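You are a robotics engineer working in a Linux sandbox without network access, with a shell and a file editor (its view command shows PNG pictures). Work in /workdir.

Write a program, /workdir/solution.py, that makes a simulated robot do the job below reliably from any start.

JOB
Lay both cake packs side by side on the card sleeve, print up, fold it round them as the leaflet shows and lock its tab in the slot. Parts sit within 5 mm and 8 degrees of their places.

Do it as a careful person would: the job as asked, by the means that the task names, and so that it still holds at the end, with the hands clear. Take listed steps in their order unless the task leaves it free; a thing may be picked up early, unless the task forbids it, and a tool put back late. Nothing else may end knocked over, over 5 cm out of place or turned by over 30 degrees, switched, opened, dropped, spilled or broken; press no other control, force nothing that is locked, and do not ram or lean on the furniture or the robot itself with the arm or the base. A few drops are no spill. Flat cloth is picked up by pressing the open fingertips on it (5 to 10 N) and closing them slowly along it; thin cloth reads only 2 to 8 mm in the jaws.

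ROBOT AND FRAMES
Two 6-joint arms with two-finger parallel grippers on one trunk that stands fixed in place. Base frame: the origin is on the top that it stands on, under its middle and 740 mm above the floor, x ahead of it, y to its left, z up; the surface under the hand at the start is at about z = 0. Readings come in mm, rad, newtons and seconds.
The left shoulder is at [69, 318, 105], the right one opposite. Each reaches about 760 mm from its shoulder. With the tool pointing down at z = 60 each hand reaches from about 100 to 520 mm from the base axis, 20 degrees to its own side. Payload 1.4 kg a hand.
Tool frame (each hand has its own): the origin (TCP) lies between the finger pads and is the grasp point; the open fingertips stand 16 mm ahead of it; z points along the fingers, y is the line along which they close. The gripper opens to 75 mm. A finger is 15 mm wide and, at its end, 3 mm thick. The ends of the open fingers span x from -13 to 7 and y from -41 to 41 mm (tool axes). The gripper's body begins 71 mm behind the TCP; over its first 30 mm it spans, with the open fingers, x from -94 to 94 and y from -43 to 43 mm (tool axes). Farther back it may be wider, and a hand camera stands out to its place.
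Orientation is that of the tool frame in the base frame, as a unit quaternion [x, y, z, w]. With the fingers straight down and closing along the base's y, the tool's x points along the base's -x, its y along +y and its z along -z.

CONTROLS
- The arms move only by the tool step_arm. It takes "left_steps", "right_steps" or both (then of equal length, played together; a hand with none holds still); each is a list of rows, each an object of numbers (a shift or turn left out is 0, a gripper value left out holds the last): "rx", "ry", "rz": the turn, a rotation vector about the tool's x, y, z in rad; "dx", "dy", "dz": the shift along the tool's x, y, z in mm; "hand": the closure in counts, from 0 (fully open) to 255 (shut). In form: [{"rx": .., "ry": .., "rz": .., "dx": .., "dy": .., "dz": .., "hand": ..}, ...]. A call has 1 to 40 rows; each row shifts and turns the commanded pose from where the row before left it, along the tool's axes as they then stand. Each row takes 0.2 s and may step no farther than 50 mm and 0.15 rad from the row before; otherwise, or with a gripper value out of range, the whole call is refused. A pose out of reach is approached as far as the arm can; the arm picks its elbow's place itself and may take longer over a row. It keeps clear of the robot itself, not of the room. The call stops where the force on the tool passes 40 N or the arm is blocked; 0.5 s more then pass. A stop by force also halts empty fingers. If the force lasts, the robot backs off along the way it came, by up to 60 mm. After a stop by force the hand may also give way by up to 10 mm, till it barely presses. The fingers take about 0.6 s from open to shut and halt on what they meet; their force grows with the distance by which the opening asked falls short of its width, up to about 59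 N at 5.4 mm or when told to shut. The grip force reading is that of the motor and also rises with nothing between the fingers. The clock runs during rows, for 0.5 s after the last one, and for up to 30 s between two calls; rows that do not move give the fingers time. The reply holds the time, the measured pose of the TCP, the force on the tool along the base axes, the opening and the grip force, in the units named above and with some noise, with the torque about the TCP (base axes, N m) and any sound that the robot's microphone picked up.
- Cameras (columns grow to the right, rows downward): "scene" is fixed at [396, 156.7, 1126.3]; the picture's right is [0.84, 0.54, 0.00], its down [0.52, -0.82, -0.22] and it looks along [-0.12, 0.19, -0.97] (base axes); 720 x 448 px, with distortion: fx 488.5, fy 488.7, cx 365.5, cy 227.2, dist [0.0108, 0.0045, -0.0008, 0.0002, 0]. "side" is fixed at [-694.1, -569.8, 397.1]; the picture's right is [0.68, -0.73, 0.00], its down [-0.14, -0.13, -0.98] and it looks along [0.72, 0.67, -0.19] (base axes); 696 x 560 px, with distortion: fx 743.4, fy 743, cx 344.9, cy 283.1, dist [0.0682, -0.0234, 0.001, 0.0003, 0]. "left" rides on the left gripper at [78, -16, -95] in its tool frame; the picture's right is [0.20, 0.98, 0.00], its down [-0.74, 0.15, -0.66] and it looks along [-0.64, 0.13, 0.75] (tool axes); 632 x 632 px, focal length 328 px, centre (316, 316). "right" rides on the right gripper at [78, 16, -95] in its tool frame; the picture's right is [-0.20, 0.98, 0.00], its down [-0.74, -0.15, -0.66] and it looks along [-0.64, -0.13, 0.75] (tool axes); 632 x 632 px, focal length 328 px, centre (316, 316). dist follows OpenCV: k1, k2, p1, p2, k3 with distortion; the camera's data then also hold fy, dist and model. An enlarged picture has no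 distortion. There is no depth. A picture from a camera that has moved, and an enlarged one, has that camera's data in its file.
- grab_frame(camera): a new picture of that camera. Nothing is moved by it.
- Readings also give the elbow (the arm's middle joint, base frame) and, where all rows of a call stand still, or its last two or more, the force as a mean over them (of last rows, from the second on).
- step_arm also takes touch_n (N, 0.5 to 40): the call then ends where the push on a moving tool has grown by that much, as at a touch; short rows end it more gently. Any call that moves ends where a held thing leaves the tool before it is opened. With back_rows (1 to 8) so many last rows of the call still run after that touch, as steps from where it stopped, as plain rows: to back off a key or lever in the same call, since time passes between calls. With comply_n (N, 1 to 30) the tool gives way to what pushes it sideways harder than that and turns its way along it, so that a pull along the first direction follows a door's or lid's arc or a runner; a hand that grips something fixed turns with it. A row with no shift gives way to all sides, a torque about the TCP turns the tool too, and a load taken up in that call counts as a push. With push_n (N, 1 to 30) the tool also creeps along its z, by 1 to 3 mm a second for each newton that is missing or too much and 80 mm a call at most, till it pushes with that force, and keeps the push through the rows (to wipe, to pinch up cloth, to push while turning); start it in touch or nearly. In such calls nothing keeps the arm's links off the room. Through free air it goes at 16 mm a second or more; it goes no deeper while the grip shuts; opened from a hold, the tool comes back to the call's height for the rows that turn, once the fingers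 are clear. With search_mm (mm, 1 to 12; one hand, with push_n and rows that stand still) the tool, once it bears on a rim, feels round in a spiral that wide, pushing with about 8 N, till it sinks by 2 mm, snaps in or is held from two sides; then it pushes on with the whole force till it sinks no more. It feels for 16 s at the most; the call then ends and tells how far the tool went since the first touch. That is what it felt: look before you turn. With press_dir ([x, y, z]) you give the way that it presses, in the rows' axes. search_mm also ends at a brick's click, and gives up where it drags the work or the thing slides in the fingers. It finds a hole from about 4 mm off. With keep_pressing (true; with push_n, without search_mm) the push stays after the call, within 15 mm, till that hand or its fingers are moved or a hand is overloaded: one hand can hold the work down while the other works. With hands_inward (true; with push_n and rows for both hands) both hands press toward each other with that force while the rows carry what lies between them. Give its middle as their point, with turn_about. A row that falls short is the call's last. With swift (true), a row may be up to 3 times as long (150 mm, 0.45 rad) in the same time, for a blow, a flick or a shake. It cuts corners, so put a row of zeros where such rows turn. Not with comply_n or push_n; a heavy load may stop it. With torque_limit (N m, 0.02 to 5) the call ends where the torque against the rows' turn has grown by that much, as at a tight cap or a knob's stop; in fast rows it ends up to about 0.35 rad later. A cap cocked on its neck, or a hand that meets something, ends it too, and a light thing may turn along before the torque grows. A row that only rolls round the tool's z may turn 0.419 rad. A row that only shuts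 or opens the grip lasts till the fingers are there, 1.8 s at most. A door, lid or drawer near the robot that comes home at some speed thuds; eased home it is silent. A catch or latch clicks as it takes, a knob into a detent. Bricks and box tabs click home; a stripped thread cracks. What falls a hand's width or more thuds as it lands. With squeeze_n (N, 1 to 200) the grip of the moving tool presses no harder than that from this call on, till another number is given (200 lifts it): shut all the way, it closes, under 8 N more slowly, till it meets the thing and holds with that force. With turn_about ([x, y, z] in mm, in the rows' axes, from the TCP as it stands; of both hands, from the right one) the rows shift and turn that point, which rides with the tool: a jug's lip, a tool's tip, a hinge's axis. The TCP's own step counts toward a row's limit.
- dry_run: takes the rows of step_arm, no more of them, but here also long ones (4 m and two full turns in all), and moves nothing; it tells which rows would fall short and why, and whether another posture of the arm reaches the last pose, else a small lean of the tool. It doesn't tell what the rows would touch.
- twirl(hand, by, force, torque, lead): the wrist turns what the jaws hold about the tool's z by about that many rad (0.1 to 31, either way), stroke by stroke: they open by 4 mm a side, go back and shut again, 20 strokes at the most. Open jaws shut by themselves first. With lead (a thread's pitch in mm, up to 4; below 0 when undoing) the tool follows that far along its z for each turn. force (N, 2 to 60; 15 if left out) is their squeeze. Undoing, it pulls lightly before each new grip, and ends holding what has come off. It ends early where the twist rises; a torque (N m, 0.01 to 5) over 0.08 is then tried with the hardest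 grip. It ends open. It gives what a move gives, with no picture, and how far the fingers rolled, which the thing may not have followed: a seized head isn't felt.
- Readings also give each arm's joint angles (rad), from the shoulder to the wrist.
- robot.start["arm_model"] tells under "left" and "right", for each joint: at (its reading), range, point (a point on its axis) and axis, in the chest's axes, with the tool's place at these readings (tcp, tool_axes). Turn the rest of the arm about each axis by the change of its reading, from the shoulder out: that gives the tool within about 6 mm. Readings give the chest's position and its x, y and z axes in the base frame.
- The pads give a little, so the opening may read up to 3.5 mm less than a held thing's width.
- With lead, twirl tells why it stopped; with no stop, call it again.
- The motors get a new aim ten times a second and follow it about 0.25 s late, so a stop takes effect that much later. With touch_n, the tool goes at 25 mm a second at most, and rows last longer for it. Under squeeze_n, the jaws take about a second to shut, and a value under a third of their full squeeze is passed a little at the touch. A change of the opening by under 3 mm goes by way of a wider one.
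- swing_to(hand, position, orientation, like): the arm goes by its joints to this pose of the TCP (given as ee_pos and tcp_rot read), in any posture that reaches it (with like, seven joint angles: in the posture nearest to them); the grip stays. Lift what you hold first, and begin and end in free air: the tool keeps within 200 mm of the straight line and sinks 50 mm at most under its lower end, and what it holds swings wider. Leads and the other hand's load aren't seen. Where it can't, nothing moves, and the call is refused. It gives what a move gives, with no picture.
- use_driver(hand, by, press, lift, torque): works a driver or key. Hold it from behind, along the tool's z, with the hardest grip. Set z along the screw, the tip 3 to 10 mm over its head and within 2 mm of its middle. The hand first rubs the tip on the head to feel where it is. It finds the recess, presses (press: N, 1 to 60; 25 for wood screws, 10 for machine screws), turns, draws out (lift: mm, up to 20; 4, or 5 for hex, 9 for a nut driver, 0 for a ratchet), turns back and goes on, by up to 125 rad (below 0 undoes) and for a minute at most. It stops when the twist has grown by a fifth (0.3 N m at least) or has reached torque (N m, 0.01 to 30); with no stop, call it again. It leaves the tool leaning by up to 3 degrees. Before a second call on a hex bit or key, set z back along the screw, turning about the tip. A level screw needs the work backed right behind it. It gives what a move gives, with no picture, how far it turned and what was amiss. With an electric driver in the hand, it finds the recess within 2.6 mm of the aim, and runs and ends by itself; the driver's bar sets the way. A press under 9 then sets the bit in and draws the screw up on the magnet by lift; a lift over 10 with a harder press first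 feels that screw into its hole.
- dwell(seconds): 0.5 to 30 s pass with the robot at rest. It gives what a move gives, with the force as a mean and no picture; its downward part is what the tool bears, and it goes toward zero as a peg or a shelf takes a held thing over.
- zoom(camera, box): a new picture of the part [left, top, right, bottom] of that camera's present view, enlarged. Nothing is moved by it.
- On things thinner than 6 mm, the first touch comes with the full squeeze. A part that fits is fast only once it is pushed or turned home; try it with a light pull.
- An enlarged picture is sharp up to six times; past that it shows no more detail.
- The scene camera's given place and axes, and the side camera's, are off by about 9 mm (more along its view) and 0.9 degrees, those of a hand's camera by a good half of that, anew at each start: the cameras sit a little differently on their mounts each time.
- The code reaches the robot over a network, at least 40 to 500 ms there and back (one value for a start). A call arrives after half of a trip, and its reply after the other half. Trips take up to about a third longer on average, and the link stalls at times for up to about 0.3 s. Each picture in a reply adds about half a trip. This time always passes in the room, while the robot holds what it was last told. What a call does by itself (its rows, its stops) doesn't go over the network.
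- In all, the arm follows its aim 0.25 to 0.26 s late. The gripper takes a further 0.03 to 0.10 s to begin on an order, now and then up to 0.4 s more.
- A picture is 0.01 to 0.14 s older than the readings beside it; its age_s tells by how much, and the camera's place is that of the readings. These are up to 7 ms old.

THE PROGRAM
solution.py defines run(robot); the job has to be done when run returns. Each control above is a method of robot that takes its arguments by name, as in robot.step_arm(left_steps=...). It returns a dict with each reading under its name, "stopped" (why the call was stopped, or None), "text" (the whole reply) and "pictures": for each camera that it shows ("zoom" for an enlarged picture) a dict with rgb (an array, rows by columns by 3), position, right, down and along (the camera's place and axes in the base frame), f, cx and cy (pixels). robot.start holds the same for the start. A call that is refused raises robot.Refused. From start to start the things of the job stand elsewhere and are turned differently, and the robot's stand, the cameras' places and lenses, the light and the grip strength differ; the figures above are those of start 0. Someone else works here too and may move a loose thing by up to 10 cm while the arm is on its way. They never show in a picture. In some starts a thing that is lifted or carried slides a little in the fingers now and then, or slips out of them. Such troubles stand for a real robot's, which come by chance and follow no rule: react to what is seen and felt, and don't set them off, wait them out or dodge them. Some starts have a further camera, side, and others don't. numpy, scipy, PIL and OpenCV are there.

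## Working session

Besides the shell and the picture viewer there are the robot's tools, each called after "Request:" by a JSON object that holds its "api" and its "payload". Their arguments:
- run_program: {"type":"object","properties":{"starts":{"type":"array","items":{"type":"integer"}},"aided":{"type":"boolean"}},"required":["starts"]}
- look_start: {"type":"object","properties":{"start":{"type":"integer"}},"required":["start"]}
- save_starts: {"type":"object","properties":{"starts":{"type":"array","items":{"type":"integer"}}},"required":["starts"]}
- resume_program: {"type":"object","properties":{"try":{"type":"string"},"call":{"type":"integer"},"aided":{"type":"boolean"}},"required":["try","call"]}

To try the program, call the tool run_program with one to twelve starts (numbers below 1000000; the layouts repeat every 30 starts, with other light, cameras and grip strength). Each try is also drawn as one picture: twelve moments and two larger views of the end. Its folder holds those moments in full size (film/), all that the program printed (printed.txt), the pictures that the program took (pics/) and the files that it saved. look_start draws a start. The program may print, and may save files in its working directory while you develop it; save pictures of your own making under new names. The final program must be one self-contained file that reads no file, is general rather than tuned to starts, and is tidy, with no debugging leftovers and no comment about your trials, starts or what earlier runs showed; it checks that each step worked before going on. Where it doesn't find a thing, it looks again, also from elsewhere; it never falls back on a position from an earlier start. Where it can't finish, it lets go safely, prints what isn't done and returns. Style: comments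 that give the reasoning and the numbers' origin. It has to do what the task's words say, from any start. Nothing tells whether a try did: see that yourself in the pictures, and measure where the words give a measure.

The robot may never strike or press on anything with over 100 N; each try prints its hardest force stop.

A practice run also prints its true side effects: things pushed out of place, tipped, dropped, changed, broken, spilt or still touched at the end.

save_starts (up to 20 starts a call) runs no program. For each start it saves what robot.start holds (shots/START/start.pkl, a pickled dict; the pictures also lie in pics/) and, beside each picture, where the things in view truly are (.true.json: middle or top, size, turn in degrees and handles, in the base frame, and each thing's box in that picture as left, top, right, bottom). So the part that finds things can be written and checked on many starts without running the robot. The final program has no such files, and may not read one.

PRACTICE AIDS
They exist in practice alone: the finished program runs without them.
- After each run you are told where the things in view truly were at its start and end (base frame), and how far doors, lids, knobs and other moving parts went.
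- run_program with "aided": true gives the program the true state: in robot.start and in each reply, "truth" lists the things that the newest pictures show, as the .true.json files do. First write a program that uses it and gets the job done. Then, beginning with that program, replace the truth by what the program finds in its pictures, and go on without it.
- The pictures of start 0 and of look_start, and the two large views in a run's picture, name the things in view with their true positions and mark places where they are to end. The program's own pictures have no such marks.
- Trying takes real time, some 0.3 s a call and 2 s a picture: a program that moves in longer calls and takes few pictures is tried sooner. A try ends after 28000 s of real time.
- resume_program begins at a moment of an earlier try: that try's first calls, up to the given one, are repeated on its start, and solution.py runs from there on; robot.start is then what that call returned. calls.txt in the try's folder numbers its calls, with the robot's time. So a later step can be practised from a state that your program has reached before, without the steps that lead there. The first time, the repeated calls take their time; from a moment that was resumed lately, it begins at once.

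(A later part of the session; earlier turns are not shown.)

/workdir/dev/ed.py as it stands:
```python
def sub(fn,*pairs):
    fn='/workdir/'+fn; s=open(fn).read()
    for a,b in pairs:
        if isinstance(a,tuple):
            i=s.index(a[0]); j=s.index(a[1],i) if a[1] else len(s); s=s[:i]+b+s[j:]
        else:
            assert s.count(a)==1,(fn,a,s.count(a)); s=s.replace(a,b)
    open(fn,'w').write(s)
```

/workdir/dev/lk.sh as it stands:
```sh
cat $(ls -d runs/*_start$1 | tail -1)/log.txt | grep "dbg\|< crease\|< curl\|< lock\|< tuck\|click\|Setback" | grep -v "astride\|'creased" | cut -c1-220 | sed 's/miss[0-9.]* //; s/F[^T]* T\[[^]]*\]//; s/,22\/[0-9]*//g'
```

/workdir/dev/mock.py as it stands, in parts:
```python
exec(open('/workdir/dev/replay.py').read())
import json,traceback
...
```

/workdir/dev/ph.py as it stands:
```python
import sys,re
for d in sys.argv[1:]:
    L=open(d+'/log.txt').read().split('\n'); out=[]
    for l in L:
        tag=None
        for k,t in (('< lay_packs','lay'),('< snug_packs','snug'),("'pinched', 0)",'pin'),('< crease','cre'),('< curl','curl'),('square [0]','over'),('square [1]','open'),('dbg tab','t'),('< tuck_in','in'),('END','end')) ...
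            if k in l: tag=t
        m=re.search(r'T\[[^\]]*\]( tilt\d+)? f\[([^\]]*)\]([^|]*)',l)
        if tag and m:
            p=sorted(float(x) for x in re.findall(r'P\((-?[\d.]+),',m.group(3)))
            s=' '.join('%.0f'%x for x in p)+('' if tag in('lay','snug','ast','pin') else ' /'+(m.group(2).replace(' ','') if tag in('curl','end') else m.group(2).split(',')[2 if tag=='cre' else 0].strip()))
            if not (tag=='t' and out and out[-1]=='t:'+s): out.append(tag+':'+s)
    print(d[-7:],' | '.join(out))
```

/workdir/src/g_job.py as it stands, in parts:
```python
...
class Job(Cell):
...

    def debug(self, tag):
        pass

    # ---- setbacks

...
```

Request:
{"api": "run_program", "payload": {"starts": [102,103,104,106,110,111,112,113,114,115,116,117], "aided": true}}

```text
start 102: the program ran to its end; ended at 473 s after 242 calls; force stops 0; side effects: none; picture: runs/074_start102/film.png
truly, at the start (base frame, mm): card sleeve middle [225.0, 228.0, 1.0], turned -155.0 degrees; cake pack middle [374.0, 334.0, 20.0], turned -141.0 degrees; cake pack middle [353.0, 557.0, 20.0], turned -180.0 degrees; twin pack leaflet middle [422.0, 89.0, 133.0], turned -117.0 degrees; card sleeve side wall middle [150.0, 193.0, 1.0], turned to -0.0 degrees (shut 90.0, open 0.0); card sleeve top panel middle [82.0, 161.0, 1.0], turned to -0.0 degrees (shut 90.0, open 0.0)
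truly, at the end (base frame, mm): card sleeve middle [381.0, 484.0, 1.0], turned 119.0 degrees; cake pack middle [390.0, 467.0, 22.0], turned -151.0 degrees; cake pack middle [367.0, 511.0, 22.0], turned -151.0 degrees; card sleeve tab wall middle [403.0, 443.0, 23.0], turned to 88.4 degrees (shut 90.0, open 0.0); card sleeve top panel middle [377.0, 491.0, 44.0], turned to 91.4 degrees (shut 90.0, open 0.0); card sleeve side wall middle [352.0, 537.0, 23.0], turned to 88.5 degrees (shut 90.0, open 0.0); twin pack leaflet middle [422.0, 89.0, 133.0], turned -117.0 degrees
truly, parts that move: card sleeve side wall turns from 90 (shut) to 0 (open) degrees: -0 at the start, -0.1 to 95.3 on the way, 88.5 at the end; card sleeve top panel turns from 90 (shut) to 0 (open) degrees: -0 at the start, -0.4 to 91.4 on the way, 91.4 at the end; card sleeve tab wall turns from 90 (shut) to 0 (open) degrees: 20 at the start, 19.5 to 141.2 on the way, 88.4 at the end
Both packs are in the sleeve, and its tab is locked.
END 242 calls 796s T[381 484 119] f[88, 91, 88] P(-19.2,0.4,22/90) P(30.4,-0.8,22/90) | B[387 484 120] f[88 92 89] P(-18.3,-0.6,22/90) P(31.7,-0.7,22/90)

start 103: the program ran to its end; ended at 459 s after 220 calls; force stops 0; side effects: none; picture: runs/074_start103/film.png
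truly, at the start (base frame, mm): card sleeve middle [237.0, 332.0, 1.0], turned -143.0 degrees; cake pack middle [342.0, 441.0, 20.0], turned 118.0 degrees; cake pack middle [431.0, 338.0, 20.0], turned -102.0 degrees; card sleeve side wall middle [171.0, 283.0, 1.0], turned to -0.0 degrees (shut 90.0, open 0.0); twin pack leaflet middle [292.0, 51.0, 133.0], turned -140.0 degrees; card sleeve top panel middle [111.0, 238.0, 1.0], turned to -0.0 degrees (shut 90.0, open 0.0); card sleeve tab wall middle [52.0, 194.0, 8.0], turned to 20.0 degrees (shut 90.0, open 0.0)
truly, at the end (base frame, mm): card sleeve middle [418.0, 497.0, 1.0], turned 124.0 degrees; cake pack middle [401.0, 525.0, 22.0], turned -146.0 degrees; cake pack middle [428.0, 482.0, 22.0], turned 34.0 degrees; card sleeve side wall middle [384.0, 548.0, 23.0], turned to 86.6 degrees (shut 90.0, open 0.0); card sleeve top panel middle [413.0, 505.0, 44.0], turned to 93.3 degrees (shut 90.0, open 0.0); card sleeve tab wall middle [443.0, 459.0, 23.0], turned to 86.7 degrees (shut 90.0, open 0.0); twin pack leaflet middle [292.0, 51.0, 133.0], turned -140.0 degrees
truly, parts that move: card sleeve side wall turns from 90 (shut) to 0 (open) degrees: -0 at the start, -0.1 to 94.9 on the way, 86.6 at the end; card sleeve top panel turns from 90 (shut) to 0 (open) degrees: -0 at the start, -0.4 to 93.3 on the way, 93.3 at the end; card sleeve tab wall turns from 90 (shut) to 0 (open) degrees: 20 at the start, 19.3 to 139.9 on the way, 86.7 at the end
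Both packs are in the sleeve, and its tab is locked.
END 220 calls 780s T[418 497 124] f[87, 93, 87] P(32.7,-1.6,22/90) P(-18.0,0.1,22/90) | B[415 497 124] f[86 94 86] P(-17.3,-0.8,22/90) P(32.8,-2.3,22/90)

start 104: the program ran to its end; ended at 521 s after 222 calls; force stops 0; side effects: none; picture: runs/074_start104/film.png
truly, at the start (base frame, mm): card sleeve middle [101.0, 138.0, 1.0], turned -120.0 degrees; cake pack middle [265.0, 219.0, 20.0], turned -147.0 degrees; cake pack middle [272.0, 417.0, 20.0], turned -161.0 degrees; twin pack leaflet middle [257.0, -39.0, 133.0], turned -138.0 degrees; card sleeve tab wall middle [-16.0, -61.0, 8.0], turned to 20.0 degrees (shut 90.0, open 0.0); card sleeve top panel middle [21.0, 3.0, 1.0], turned to -0.0 degrees (shut 90.0, open 0.0); card sleeve side wall middle [59.0, 67.0, 1.0], turned to -0.0 degrees (shut 90.0, open 0.0)
truly, at the end (base frame, mm): card sleeve middle [399.0, 452.0, 1.0], turned 130.0 degrees; cake pack middle [408.0, 439.0, 22.0], turned -140.0 degrees; cake pack middle [376.0, 478.0, 22.0], turned -140.0 degrees; twin pack leaflet middle [257.0, -39.0, 133.0], turned -138.0 degrees; card sleeve tab wall middle [428.0, 417.0, 23.0], turned to 88.4 degrees (shut 90.0, open 0.0); card sleeve top panel middle [393.0, 459.0, 44.0], turned to 92.8 degrees (shut 90.0, open 0.0); card sleeve side wall middle [359.0, 499.0, 23.0], turned to 87.1 degrees (shut 90.0, open 0.0)
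truly, parts that move: card sleeve tab wall turns from 90 (shut) to 0 (open) degrees: 20 at the start, 19.6 to 141.1 on the way, 88.4 at the end; card sleeve top panel turns from 90 (shut) to 0 (open) degrees: -0 at the start, -0.3 to 92.8 on the way, 92.8 at the end; card sleeve side wall turns from 90 (shut) to 0 (open) degrees: -0 at the start, -0 to 95.1 on the way, 87.1 at the end
Both packs are in the sleeve, and its tab is locked.
END 222 calls 842s T[399 452 130] f[87, 93, 88] P(-15.7,1.5,22/90) P(34.7,0.9,22/90) | B[399 434 131] f[87 93 88] P(34.7,-0.5,22/90) P(-16.7,0.2,22/90)

start 106: the program ran to its end; ended at 429 s after 213 calls; force stops 0; side effects: none; picture: runs/074_start106/film.png
truly, at the start (base frame, mm): card sleeve middle [266.0, 244.0, 1.0], turned -150.0 degrees; cake pack middle [323.0, 477.0, 20.0], turned -58.0 degrees; cake pack middle [594.0, 417.0, 20.0], turned 93.0 degrees; twin pack leaflet middle [459.0, 61.0, 133.0], turned -121.0 degrees; card sleeve side wall middle [195.0, 203.0, 1.0], turned to -0.0 degrees (shut 90.0, open 0.0); card sleeve top panel middle [129.0, 166.0, 1.0], turned to -0.0 degrees (shut 90.0, open 0.0); card sleeve tab wall middle [65.0, 129.0, 8.0], turned to 20.0 degrees (shut 90.0, open 0.0)
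truly, at the end (base frame, mm): card sleeve middle [341.0, 400.0, 1.0], turned 117.0 degrees; cake pack middle [327.0, 431.0, 22.0], turned 27.0 degrees; cake pack middle [350.0, 386.0, 22.0], turned 28.0 degrees; card sleeve tab wall middle [362.0, 360.0, 24.0], turned to 86.3 degrees (shut 90.0, open 0.0); twin pack leaflet middle [459.0, 61.0, 133.0], turned -121.0 degrees; card sleeve top panel middle [336.0, 409.0, 45.0], turned to 94.4 degrees (shut 90.0, open 0.0); card sleeve side wall middle [313.0, 455.0, 23.0], turned to 85.1 degrees (shut 90.0, open 0.0)
truly, parts that move: card sleeve side wall turns from 90 (shut) to 0 (open) degrees: -0 at the start, -0.1 to 90.5 on the way, 85.1 at the end; card sleeve top panel turns from 90 (shut) to 0 (open) degrees: -0 at the start, -0.1 to 94.4 on the way, 94.4 at the end; card sleeve tab wall turns from 90 (shut) to 0 (open) degrees: 20 at the start, 19.5 to 140.8 on the way, 86.3 at the end
Both packs are in the sleeve, and its tab is locked.
END 213 calls 736s T[341 400 117] f[85, 94, 86] P(34.0,-1.6,22/90) P(-16.6,-1.7,22/91) | B[342 406 117] f[84 95 86] P(34.6,-2.3,22/90) P(-15.8,-2.2,22/90)

start 110: the program ran to its end; ended at 385 s after 175 calls; force stops 0; side effects: none; picture: runs/074_start110/film.png
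truly, at the start (base frame, mm): card sleeve middle [237.0, 248.0, 1.0], turned 174.0 degrees; cake pack middle [347.0, 428.0, 20.0], turned 173.0 degrees; cake pack middle [448.0, 574.0, 20.0], turned 142.0 degrees; twin pack leaflet middle [405.0, 79.0, 133.0], turned -133.0 degrees; card sleeve side wall middle [155.0, 256.0, 1.0], turned to -0.0 degrees (shut 90.0, open 0.0); card sleeve top panel middle [80.0, 264.0, 1.0], turned to -0.0 degrees (shut 90.0, open 0.0); card sleeve tab wall middle [7.0, 271.0, 8.0], turned to 20.0 degrees (shut 90.0, open 0.0)
truly, at the end (base frame, mm): card sleeve middle [372.0, 440.0, 1.0], turned 119.0 degrees; cake pack middle [355.0, 470.0, 22.0], turned -151.0 degrees; cake pack middle [380.0, 427.0, 22.0], turned -151.0 degrees; twin pack leaflet middle [405.0, 79.0, 133.0], turned -133.0 degrees; card sleeve tab wall middle [393.0, 402.0, 23.0], turned to 84.1 degrees (shut 90.0, open 0.0); card sleeve top panel middle [366.0, 450.0, 44.0], turned to 96.9 degrees (shut 90.0, open 0.0); card sleeve side wall middle [341.0, 495.0, 23.0], turned to 82.9 degrees (shut 90.0, open 0.0)
truly, parts that move: card sleeve side wall turns from 90 (shut) to 0 (open) degrees: -0 at the start, -0 to 86.1 on the way, 82.9 at the end; card sleeve top panel turns from 90 (shut) to 0 (open) degrees: -0 at the start, -0.1 to 96.9 on the way, 96.9 at the end; card sleeve tab wall turns from 90 (shut) to 0 (open) degrees: 20 at the start, 19.9 to 140.8 on the way, 84.1 at the end
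Both packs are in the sleeve, and its tab is locked.
END 175 calls 660s T[372 440 119] f[83, 97, 84] P(34.5,0.3,22/90) P(-15.2,-0.7,22/90) | B[386 440 119] f[82 97 83] P(-14.7,-1.7,22/89) P(35.0,-0.6,22/90)

start 111: the program ran to its end; ended at 497 s after 225 calls; force stops 0; side effects: none; picture: runs/074_start111/film.png
truly, at the start (base frame, mm): card sleeve middle [134.0, 188.0, 1.0], turned -92.0 degrees; cake pack middle [221.0, 357.0, 20.0], turned 124.0 degrees; cake pack middle [279.0, 547.0, 20.0], turned -89.0 degrees; card sleeve tab wall middle [127.0, -43.0, 8.0], turned to 20.0 degrees (shut 90.0, open 0.0); twin pack leaflet middle [425.0, 227.0, 133.0], turned -94.0 degrees; card sleeve top panel middle [129.0, 31.0, 1.0], turned to -0.0 degrees (shut 90.0, open 0.0)
truly, at the end (base frame, mm): card sleeve middle [154.0, 608.0, 1.0], turned 174.0 degrees; cake pack middle [174.0, 610.0, 22.0], turned -96.0 degrees; cake pack middle [124.0, 611.0, 22.0], turned -96.0 degrees; card sleeve side wall middle [94.0, 614.0, 23.0], turned to 89.0 degrees (shut 90.0, open 0.0)
truly, parts that move: card sleeve tab wall turns from 90 (shut) to 0 (open) degrees: 20 at the start, 19.3 to 140.6 on the way, 88.6 at the end; card sleeve top panel turns from 90 (shut) to 0 (open) degrees: -0 at the start, -0.3 to 90.9 on the way, 90.9 at the end; card sleeve side wall turns from 90 (shut) to 0 (open) degrees: -0 at the start, -0.1 to 95.3 on the way, 89 at the end
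Setback: stopped in row 12 (left hand): the held thing left the tool; the commanded pose is now the measured one
Both packs are in the sleeve, and its tab is locked.
END 225 calls 841s T[154 608 174] f[89, 91, 89] P(-19.7,-4.1,22/90) P(30.1,0.2,22/90) | B[172 608 174] f[88 92 87] P(-18.7,-4.3,22/89) P(31.5,-0.8,22/90)

start 112: the program ran to its end; ended at 374 s after 192 calls; force stops 0; side effects: none; picture: runs/074_start112/film.png
truly, at the start (base frame, mm): card sleeve middle [226.0, 321.0, 1.0], turned 143.0 degrees; cake pack middle [398.0, 350.0, 20.0], turned 122.0 degrees; cake pack middle [343.0, 544.0, 20.0], turned 8.0 degrees; card sleeve tab wall middle [42.0, 461.0, 8.0], turned to 20.0 degrees (shut 90.0, open 0.0); card sleeve top panel middle [100.0, 417.0, 1.0], turned to -0.0 degrees (shut 90.0, open 0.0); card sleeve side wall middle [160.0, 371.0, 1.0], turned to -0.0 degrees (shut 90.0, open 0.0); twin pack leaflet middle [451.0, 51.0, 133.0], turned -139.0 degrees
truly, at the end (base frame, mm): card sleeve middle [380.0, 396.0, 1.0], turned 113.0 degrees; cake pack middle [365.0, 428.0, 22.0], turned 23.0 degrees; cake pack middle [387.0, 383.0, 22.0], turned -157.0 degrees; card sleeve tab wall middle [397.0, 356.0, 23.0], turned to 84.4 degrees (shut 90.0, open 0.0); twin pack leaflet middle [451.0, 51.0, 133.0], turned -139.0 degrees; card sleeve top panel middle [375.0, 408.0, 44.0], turned to 96.5 degrees (shut 90.0, open 0.0); card sleeve side wall middle [355.0, 455.0, 23.0], turned to 83.3 degrees (shut 90.0, open 0.0)
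truly, parts that move: card sleeve tab wall turns from 90 (shut) to 0 (open) degrees: 20 at the start, 19.9 to 140.1 on the way, 84.4 at the end; card sleeve top panel turns from 90 (shut) to 0 (open) degrees: -0 at the start, -0.1 to 96.5 on the way, 96.5 at the end; card sleeve side wall turns from 90 (shut) to 0 (open) degrees: -0 at the start, -0 to 90.3 on the way, 83.3 at the end
Both packs are in the sleeve, and its tab is locked.
END 192 calls 679s T[380 396 113] f[83, 96, 84] P(35.3,1.3,22/90) P(-14.7,-1.4,22/90) | B[385 382 114] f[83 97 83] P(-14.7,-1.5,22/90) P(35.0,0.7,22/90)

start 113: the program ran to its end; ended at 534 s after 224 calls; force stops 0; side effects: none; picture: runs/074_start113/film.png
truly, at the start (base frame, mm): card sleeve middle [162.0, 171.0, 1.0], turned -178.0 degrees; cake pack middle [233.0, 328.0, 20.0], turned -167.0 degrees; cake pack middle [371.0, 417.0, 20.0], turned -95.0 degrees; twin pack leaflet middle [416.0, 67.0, 133.0], turned -147.0 degrees; card sleeve side wall middle [80.0, 168.0, 1.0], turned to -0.0 degrees (shut 90.0, open 0.0); card sleeve top panel middle [5.0, 166.0, 1.0], turned to -0.0 degrees (shut 90.0, open 0.0)
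truly, at the end (base frame, mm): card sleeve middle [486.0, 439.0, 1.0], turned 116.0 degrees; cake pack middle [493.0, 425.0, 22.0], turned -154.0 degrees; cake pack middle [471.0, 470.0, 22.0], turned -154.0 degrees; card sleeve top panel middle [480.0, 450.0, 44.0], turned to 96.9 degrees (shut 90.0, open 0.0); card sleeve side wall middle [458.0, 496.0, 23.0], turned to 82.9 degrees (shut 90.0, open 0.0); card sleeve tab wall middle [505.0, 400.0, 23.0], turned to 83.9 degrees (shut 90.0, open 0.0); twin pack leaflet middle [416.0, 67.0, 133.0], turned -147.0 degrees
truly, parts that move: card sleeve side wall turns from 90 (shut) to 0 (open) degrees: -0 at the start, -0.1 to 83 on the way, 82.9 at the end; card sleeve top panel turns from 90 (shut) to 0 (open) degrees: -0 at the start, -0.3 to 103 on the way, 96.9 at the end; card sleeve tab wall turns from 90 (shut) to 0 (open) degrees: 20 at the start, 16 to 144.5 on the way, 83.9 at the end
Both packs are in the sleeve, and its tab is locked.
END 224 calls 846s T[486 439 116] f[83, 97, 84] P(-15.7,-0.2,22/90) P(34.4,-0.1,22/90) | B[479 429 117] f[82 97 83] P(35.2,-0.7,22/90) P(-14.6,-0.7,22/89)

start 114: the program ran to its end; ended at 494 s after 253 calls; force stops 0; side effects: none; picture: runs/074_start114/film.png
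truly, at the start (base frame, mm): card sleeve middle [239.0, 244.0, 1.0], turned 131.0 degrees; cake pack middle [264.0, 397.0, 20.0], turned -53.0 degrees; cake pack middle [372.0, 430.0, 20.0], turned -41.0 degrees; card sleeve tab wall middle [86.0, 418.0, 8.0], turned to 20.0 degrees (shut 90.0, open 0.0); twin pack leaflet middle [361.0, -6.0, 133.0], turned -145.0 degrees; card sleeve top panel middle [135.0, 362.0, 1.0], turned to -0.0 degrees (shut 90.0, open 0.0); card sleeve side wall middle [184.0, 306.0, 1.0], turned to -0.0 degrees (shut 90.0, open 0.0)
truly, at the end (base frame, mm): card sleeve middle [446.0, 508.0, 1.0], turned 120.0 degrees; cake pack middle [453.0, 494.0, 22.0], turned 30.0 degrees; cake pack middle [430.0, 538.0, 22.0], turned 30.0 degrees; card sleeve tab wall middle [468.0, 469.0, 23.0], turned to 82.5 degrees (shut 90.0, open 0.0); twin pack leaflet middle [361.0, -6.0, 133.0], turned -145.0 degrees; card sleeve top panel middle [440.0, 518.0, 44.0], turned to 96.2 degrees (shut 90.0, open 0.0); card sleeve side wall middle [414.0, 562.0, 23.0], turned to 83.6 degrees (shut 90.0, open 0.0)
truly, parts that move: card sleeve tab wall turns from 90 (shut) to 0 (open) degrees: 20 at the start, 19.8 to 141.9 on the way, 82.5 at the end; card sleeve top panel turns from 90 (shut) to 0 (open) degrees: -0 at the start, -0.3 to 97.1 on the way, 96.2 at the end; card sleeve side wall turns from 90 (shut) to 0 (open) degrees: -0 at the start, -0 to 94.8 on the way, 83.6 at the end
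Both packs are in the sleeve, and its tab is locked.
END 253 calls 837s T[446 508 120] f[84, 96, 82] P(-15.6,0.9,22/90) P(34.0,-1.1,22/90) | B[449 522 120] f[82 97 82] P(35.2,-2.3,22/90) P(-14.4,-0.1,22/90)

start 115: the program ran to its end; ended at 531 s after 247 calls; force stops 0; side effects: none; picture: runs/074_start115/film.png
truly, at the start (base frame, mm): card sleeve middle [128.0, 188.0, 1.0], turned -169.0 degrees; cake pack middle [286.0, 320.0, 20.0], turned 121.0 degrees; cake pack middle [371.0, 451.0, 20.0], turned 163.0 degrees; twin pack leaflet middle [414.0, 54.0, 133.0], turned -119.0 degrees; card sleeve side wall middle [47.0, 172.0, 1.0], turned to -0.0 degrees (shut 90.0, open 0.0)
truly, at the end (base frame, mm): card sleeve middle [355.0, 482.0, 1.0], turned 123.0 degrees; cake pack middle [363.0, 469.0, 22.0], turned -147.0 degrees; cake pack middle [335.0, 510.0, 22.0], turned -147.0 degrees; card sleeve tab wall middle [379.0, 444.0, 23.0], turned to 88.8 degrees (shut 90.0, open 0.0); card sleeve top panel middle [350.0, 489.0, 44.0], turned to 92.6 degrees (shut 90.0, open 0.0); twin pack leaflet middle [414.0, 54.0, 133.0], turned -119.0 degrees; card sleeve side wall middle [322.0, 534.0, 23.0], turned to 87.3 degrees (shut 90.0, open 0.0)
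truly, parts that move: card sleeve side wall turns from 90 (shut) to 0 (open) degrees: -0 at the start, -0.1 to 94.1 on the way, 87.3 at the end; card sleeve top panel turns from 90 (shut) to 0 (open) degrees: -0 at the start, -0.4 to 92.6 on the way, 92.6 at the end; card sleeve tab wall turns from 90 (shut) to 0 (open) degrees: 20 at the start, 19.6 to 140.9 on the way, 88.8 at the end
Setback: the hand is held back
Both packs are in the sleeve, and its tab is locked.
END 247 calls 891s T[355 482 123] f[87, 93, 89] P(-15.3,0.4,22/90) P(34.4,1.5,22/90) | B[355 475 124] f[87 93 88] P(-15.5,-0.8,22/90) P(34.5,1.0,22/90)

start 116: the program ran to its end; ended at 485 s after 218 calls; force stops 0; side effects: none; picture: runs/074_start116/film.png
truly, at the start (base frame, mm): card sleeve middle [254.0, 256.0, 1.0], turned -133.0 degrees; cake pack middle [336.0, 441.0, 20.0], turned -1.0 degrees; cake pack middle [455.0, 540.0, 20.0], turned 152.0 degrees; twin pack leaflet middle [395.0, 62.0, 133.0], turned -121.0 degrees; card sleeve side wall middle [197.0, 196.0, 1.0], turned to -0.0 degrees (shut 90.0, open 0.0); card sleeve top panel middle [145.0, 142.0, 1.0], turned to -0.0 degrees (shut 90.0, open 0.0); card sleeve tab wall middle [95.0, 88.0, 8.0], turned to 20.0 degrees (shut 90.0, open 0.0)
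truly, at the end (base frame, mm): card sleeve middle [348.0, 441.0, 1.0], turned 114.0 degrees; cake pack middle [355.0, 428.0, 22.0], turned 24.0 degrees; cake pack middle [335.0, 473.0, 22.0], turned -156.0 degrees; card sleeve tab wall middle [366.0, 402.0, 23.0], turned to 84.4 degrees (shut 90.0, open 0.0); card sleeve top panel middle [343.0, 452.0, 44.0], turned to 96.4 degrees (shut 90.0, open 0.0); card sleeve side wall middle [322.0, 499.0, 23.0], turned to 83.4 degrees (shut 90.0, open 0.0); twin pack leaflet middle [395.0, 62.0, 133.0], turned -121.0 degrees
truly, parts that move: card sleeve side wall turns from 90 (shut) to 0 (open) degrees: -0 at the start, -0 to 94.9 on the way, 83.4 at the end; card sleeve top panel turns from 90 (shut) to 0 (open) degrees: -0 at the start, -0 to 96.4 on the way, 96.4 at the end; card sleeve tab wall turns from 90 (shut) to 0 (open) degrees: 20 at the start, 19.6 to 141.1 on the way, 84.4 at the end
Setback: stopped in row 3 (left hand): the held thing left the tool; the commanded pose is now the measured one
Both packs are in the sleeve, and its tab is locked.
END 218 calls 829s T[348 441 114] f[83, 96, 84] P(-14.7,-1.1,22/90) P(34.5,-1.1,22/90) | B[348 438 114] f[83 96 84] P(34.9,-1.9,22/90) P(-14.7,-1.3,22/89)

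start 117: the program ran to its end; ended at 338 s after 161 calls; force stops 0; side effects: none; picture: runs/074_start117/film.png
truly, at the start (base frame, mm): card sleeve middle [234.0, 221.0, 1.0], turned 25.0 degrees; cake pack middle [258.0, 422.0, 20.0], turned -37.0 degrees; cake pack middle [453.0, 461.0, 20.0], turned -9.0 degrees; card sleeve top panel middle [377.0, 288.0, 1.0], turned to -0.0 degrees (shut 90.0, open 0.0); card sleeve side wall middle [309.0, 256.0, 1.0], turned to -0.0 degrees (shut 90.0, open 0.0); card sleeve tab wall middle [443.0, 319.0, 8.0], turned to 20.0 degrees (shut 90.0, open 0.0); twin pack leaflet middle [516.0, 129.0, 133.0], turned -121.0 degrees
truly, at the end (base frame, mm): card sleeve middle [389.0, 400.0, 1.0], turned 106.0 degrees; cake pack middle [382.0, 430.0, 22.0], turned 15.0 degrees; cake pack middle [397.0, 383.0, 22.0], turned -165.0 degrees; twin pack leaflet middle [516.0, 129.0, 133.0], turned -121.0 degrees; card sleeve tab wall middle [402.0, 356.0, 23.0], turned to 87.4 degrees (shut 90.0, open 0.0); card sleeve top panel middle [387.0, 408.0, 44.0], turned to 92.2 degrees (shut 90.0, open 0.0); card sleeve side wall middle [373.0, 459.0, 23.0], turned to 87.7 degrees (shut 90.0, open 0.0)
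truly, parts that move: card sleeve top panel turns from 90 (shut) to 0 (open) degrees: -0 at the start, -0.1 to 92.2 on the way, 92.2 at the end; card sleeve side wall turns from 90 (shut) to 0 (open) degrees: -0 at the start, -0 to 94 on the way, 87.7 at the end; card sleeve tab wall turns from 90 (shut) to 0 (open) degrees: 20 at the start, 20 to 141.6 on the way, 87.4 at the end
Both packs are in the sleeve, and its tab is locked.
END 161 calls 626s T[389 400 106] f[88, 92, 87] P(30.8,-1.5,22/89) P(-18.5,-3.0,22/89) | B[400 387 106] f[87 93 86] P(-17.8,-3.0,22/89) P(32.6,-1.3,22/89)
```

```bash
cd /workdir; cp -r src bak/src_A2; python3 dev/ph.py runs/074_*
```

```text
tart102 lay:-24 35 | snug:-19 35 | pin:-19 35 | cre:-20 34 /65 | over:-20 30 /95 | open:-20 30 /95 | t:-20 30 /87 | t:-20 30 /88 | t:-19 30 /88 | in:-19 30 /88 | end:-19 30 /88,91,88
tart103 lay:-22 36 | snug:-20 36 | pin:-19 31 | cre:-19 31 /66 | over:-19 31 /95 | open:-19 31 /95 | t:-19 31 /89 | t:-19 31 /88 | t:-19 31 /87 | t:-18 33 /86 | in:-18 33 /87 | end:-18 33 /87,93,87
tart104 lay:-23 36 | snug:-19 36 | pin:-19 33 | cre:-19 33 /66 | over:-19 31 /95 | open:-19 31 /95 | t:-19 31 /88 | t:-18 31 /88 | t:-19 30 /88 | t:-16 35 /87 | in:-16 35 /87 | end:-16 35 /87,93,88
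tart106 lay:-23 35 | snug:-19 35 | pin:-19 35 | cre:-19 34 /70 | over:-19 34 /90 | open:-19 34 /90 | t:-19 34 /85 | t:-17 34 /86 | t:-17 34 /85 | in:-17 34 /85 | end:-17 34 /85,94,86
tart110 lay:-22 37 | snug:-20 37 | pin:-20 36 | cre:-20 34 /69 | over:-20 34 /83 | open:-20 34 /81 | t:-19 34 /84 | t:-17 34 /84 | t:-15 34 /82 | in:-15 34 /83 | end:-15 34 /83,97,84
tart111 lay:-27 32 | snug:-21 31 | pin:-20 32 | cre:-20 31 /68 | over:-20 30 /95 | open:-20 30 /95 | t:-20 30 /88 | t:-20 30 /90 | t:-20 30 /89 | t:-20 30 /88 | t:-20 30 /89 | in:-20 30 /89 | end:-20 30 /89,91,89
tart112 lay:-25 34 | snug:-18 34 | pin:-17 34 | cre:-16 35 /68 | over:-16 35 /90 | open:-16 35 /90 | t:-16 35 /85 | t:-16 35 /84 | t:-16 35 /82 | t:-16 35 /83 | in:-15 35 /83 | end:-15 35 /83,96,84
tart113 lay:-23 35 | snug:-19 35 | pin:-14 40 | cre:-15 35 /69 | over:-16 34 /77 | open:-16 34 /70 | t:-16 34 /76 | t:-16 34 /82 | t:-16 34 /83 | in:-16 34 /83 | end:-16 34 /83,97,84
tart114 lay:-22 36 | snug:-19 36 | pin:-19 34 | cre:-19 34 /68 | over:-19 31 /95 | open:-19 31 /95 | t:-19 31 /90 | t:-19 31 /88 | t:-19 31 /89 | t:-15 34 /82 | t:-16 34 /83 | in:-16 34 /84 | end:-16 34 /84,96,82
tart115 lay:-26 37 | snug:-20 37 | pin:-20 36 | cre:-20 34 /66 | over:-20 32 /94 | open:-20 32 /94 | t:-20 32 /88 | t:-19 32 /87 | t:-16 34 /87 | in:-16 34 /87 | end:-15 34 /87,93,89
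tart116 lay:-26 33 | snug:-20 33 | pin:-19 33 | cre:-19 33 /65 | over:-19 31 /95 | open:-19 31 /95 | t:-19 31 /88 | t:-16 34 /84 | t:-16 34 /83 | t:-15 34 /83 | in:-15 34 /84 | end:-15 34 /83,96,84
tart117 lay:-25 34 | snug:-19 34 | pin:-20 31 | cre:-20 31 /66 | over:-20 31 /92 | open:-20 31 /93 | t:-20 31 /88 | t:-19 31 /89 | t:-19 31 /88 | t:-18 31 /87 | in:-18 31 /88 | end:-18 31 /88,92,87
```

```bash
cd /workdir; grep -n "< release\|< lay\|< snug\|dbg\|Setback\|< crease\|> lay\|> snug" runs/074_start111/log.txt | grep -v stroke | cut -c1-240 | sed 's/miss[0-9.]* //; s/F\[[^]]*\] T\[[^]]*\]//' | head -40; echo; grep -n -B8 -A3 "Setback" runs/074_start115/log.txt | cut -c1-220 | head -40
```

```text
41:33 < release B[-398.9  282.9   64.2] A[-360.8  234.1   63.5] w61.9  f[0, 0, 20] P(-378.0,251.0,20/38) P(-363.8,132.4,20/3)
139:103 > lay_packs [463s]
151:Setback: stopped in row 12 (left hand): the held thing left the tool; the commanded pose is now the measured one
154:115 < release B[-6.7  0.1 78.5] A[68.1  0.8 78.1] w74.8  f[0, 0, 20] P(-259.5,14.0,20/134) P(-1.9,13.9,22/95)
162:119 > lay_packs [517s]
180:141 < release B[ 1.9 -0.6 60.2] A[64.5 -0.2 60.3] w62.6  f[0, 0, 20] P(-258.5,14.2,20/134) P(32.4,-0.5,22/90)
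197:159 < release B[-54.7  -3.   51.6] A[-0.6 -3.1 51.3] w54.1  f[0, 0, 20] P(-27.0,-1.3,22/89) P(32.4,-1.1,22/90)
200:160 < lay_packs B[-53.7  -2.1  51.7] A[ 0.4 -2.3 51.1] w54.1 FNone T[144 608 173] f[0, 0, 20] P(-27.0,-1.3,22/89) P(32.4,-1.1,22/90)
201:160 > snug_packs [629s]
207:169 dbg square [  2.  -27.1] true [252.4  16. ] B[-43.8  -0.8  19.8] A[24.7 -0.6 50.6] w75.1 FNone T[143 608 173] f[0, 0, 20] P(-20.7,-3.6,22/88) P(31.4,-1.2,22/90)
210:172 < snug_packs B[-17.1   2.2  58.6] A[51.7  1.8 88.9] w75.1 FNone T[143 608 173] f[0, 0, 20] P(-20.7,-3.6,22/88) P(31.4,-1.2,22/90)
216:175 dbg ('astride', 62) B[258.9   3.   22.1] A[276.    3.1   2.2] w26.2 FNone T[143 608 173] f[0, 0, 20] P(-20.7,-3.6,22/88) P(31.4,-1.2,22/90)
218:181 dbg ('astride', 18) B[204.6   0.1  95.1] A[215.7   0.1  86. ] w14.3 FNone T[145 608 173] f[16, 11, 22] P(-19.7,-3.4,22/88) P(32.2,-0.1,22/90)
219:183 dbg ('pinched', 0) B[209.8   0.   91.2] A[210.8   0.   90.3] w1.4 FNone T[145 607 173] f[18, 12, 19] P(-19.6,-4.4,22/88) P(32.4,-1.1,22/90)
225:199 < crease B[27.7 51.  77.1] A[ 62.3  -4.5 114.2] w75.1 FNone T[146 607 174] f[46, 15, 68] P(-19.7,-4.1,22/88) P(31.2,-0.7,22/90)
229:202 dbg square [0] true [-71.4  20.4] B[-1.1 -1.6 57.2] A[-1.1 -1.6 57.2] w0.0 FNone T[154 608 174] f[95, 77, 68] P(-19.7,-4.1,22/90) P(30.1,0.2,22/90)
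232:205 dbg square [1] true [-71.5  21.1] B[-57.4  -0.2  73. ] A[ 6.9 -0.8 57.1] w66.3 FNone T[154 608 174] f[95, 77, 68] P(-19.7,-4.1,22/90) P(30.1,0.2,22/90)
237:211 dbg tab [-49.6  20.4 -46.2] true [-49.4  20.1] B[-50.8  -1.4  30.1] A[-2.5 -0.9 61.2] w57.5 FNone T[154 608 174] f[88, 82, 92] P(-19.7,-4.1,22/90) P(30.1,0.2,22/90)
240:213 dbg tab [-48.3   4.1 -46.2] true [-48.3   3.6] B[-49.9  -1.1  20.7] A[-5.1 -0.9 51.6] w54.4 FNone T[154 608 174] f[90, 88, 89] P(-19.7,-4.1,22/90) P(30.1,0.2,22/90)
243:215 dbg tab [-47.9   5.1 -46.2] true [-47.8   4.6] B[-49.9  -1.9  21.3] A[-6.5 -1.7 52.3] w53.4 FNone T[154 608 174] f[89, 89, 89] P(-19.7,-4.1,22/90) P(30.1,0.2,22/90)
246:217 dbg tab [-47.7   4.8 -46.2] true [-47.5   4.2] B[-49.5  -1.9  21.6] A[-8.2 -1.5 51.9] w51.3 FNone T[154 608 174] f[88, 90, 89] P(-19.7,-4.1,22/90) P(30.1,0.2,22/90)
249:219 dbg tab [-46.5   5.3 -46.2] true [-46.3   4.9] B[-48.9  -1.8  22. ] A[-8.4 -1.4 52.4] w50.7 FNone T[154 608 174] f[89, 89, 91] P(-19.7,-4.1,22/90) P(30.1,0.2,22/90)

197-        T[358 468 122] f[0, 0, 20] P(-275.2,393.7,20/79) P(35.2,1.6,22/90)
198-144 settle 1.2 -> 1.2 in 0
199-145 settle 2.1 -> 2.1 in 0
200-147 < pick_up B[-301.2  396.7   47. ] A[-253.1  388.2   47.4] w48.8 miss2.1 F[-0.2, -0.1, -0.7] T[358 468 122] f[0, 0, 20] P(-276.6,393.3,26/79) P(35.2,1.6,22/90)
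201-149 travel miss 3.4 lag [  1.3   6.  -15.4   5.    5.4   7.1] head [-1  1 -1  1  1  1] err [ 3.   0.7 -8.  -1.2  1.6  1.2]
202-150 see hand [0, 1, 2] ok[0, 2] no[1] [17  0 46]/[17  0 46] 0.6s jump[-1.9  0.1  0.7] B[356 463 122] f[ 0  0 19] P(-39.9,3.6,43/90) P(34.3,1.5,22/90)
203-        T[358 468 122] f[0, 0, 20] P(-39.2,3.3,27/89) P(35.2,1.6,22/90)
204-154 settle 1.9 -> 2.6 in 3
205:Setback: the hand is held back
206-157 > let_go [670s]
207-158 > release [673s]
208-160 < release B[-56.2  -3.4  45.9] A[ 5.7 -3.6 45.5] w61.9 miss3.2 F[-0.7, 0.4, -0.9] T[356 471 122] f[0, 0, 20] P(-24.3,-4.9,22/89) P(37.4,1.4,22/90)
```

View /workdir/runs/074_start114/film.png

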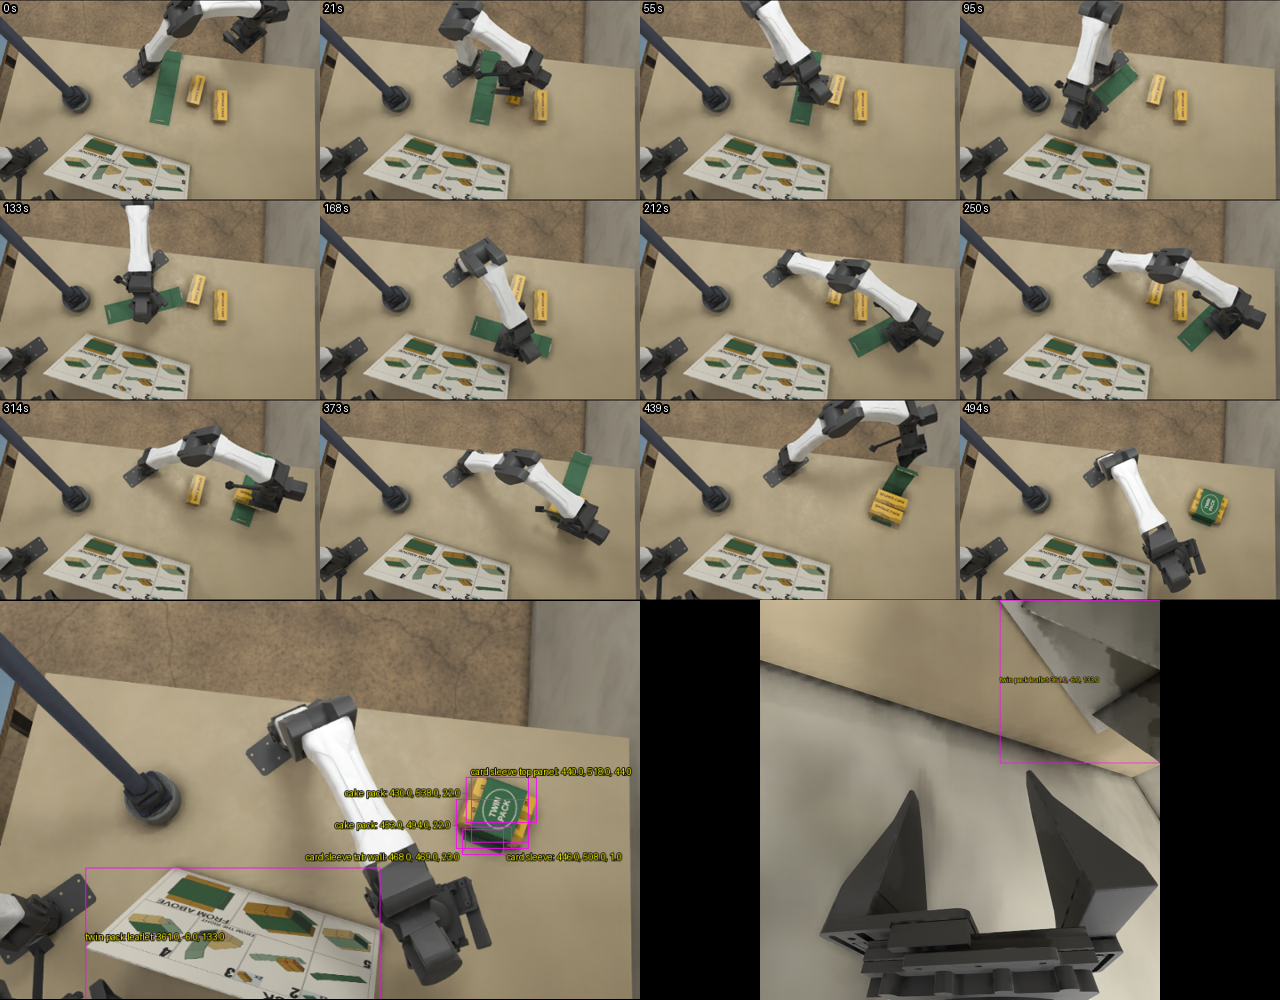

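```bash
cd /workdir; python3 - <<'EOF'
import sys; sys.path.insert(0,'/workdir/dev')
from ed import sub
sub('src/g_job.py', ('''    def debug(self, tag):
        pass

''',''))
EOF
cat > dev/final.sh <<'EOF'
#!/bin/bash
cd /workdir; cat src/[a-z]_*.py | grep -v "self.debug(" > solution.py; python3 -m py_compile solution.py && wc -l solution.py; grep -n "debug" solution.py
EOF
chmod +x dev/final.sh; dev/final.sh; awk 'length>105' solution.py | wc -l
```

```text
2136 solution.py
8
```

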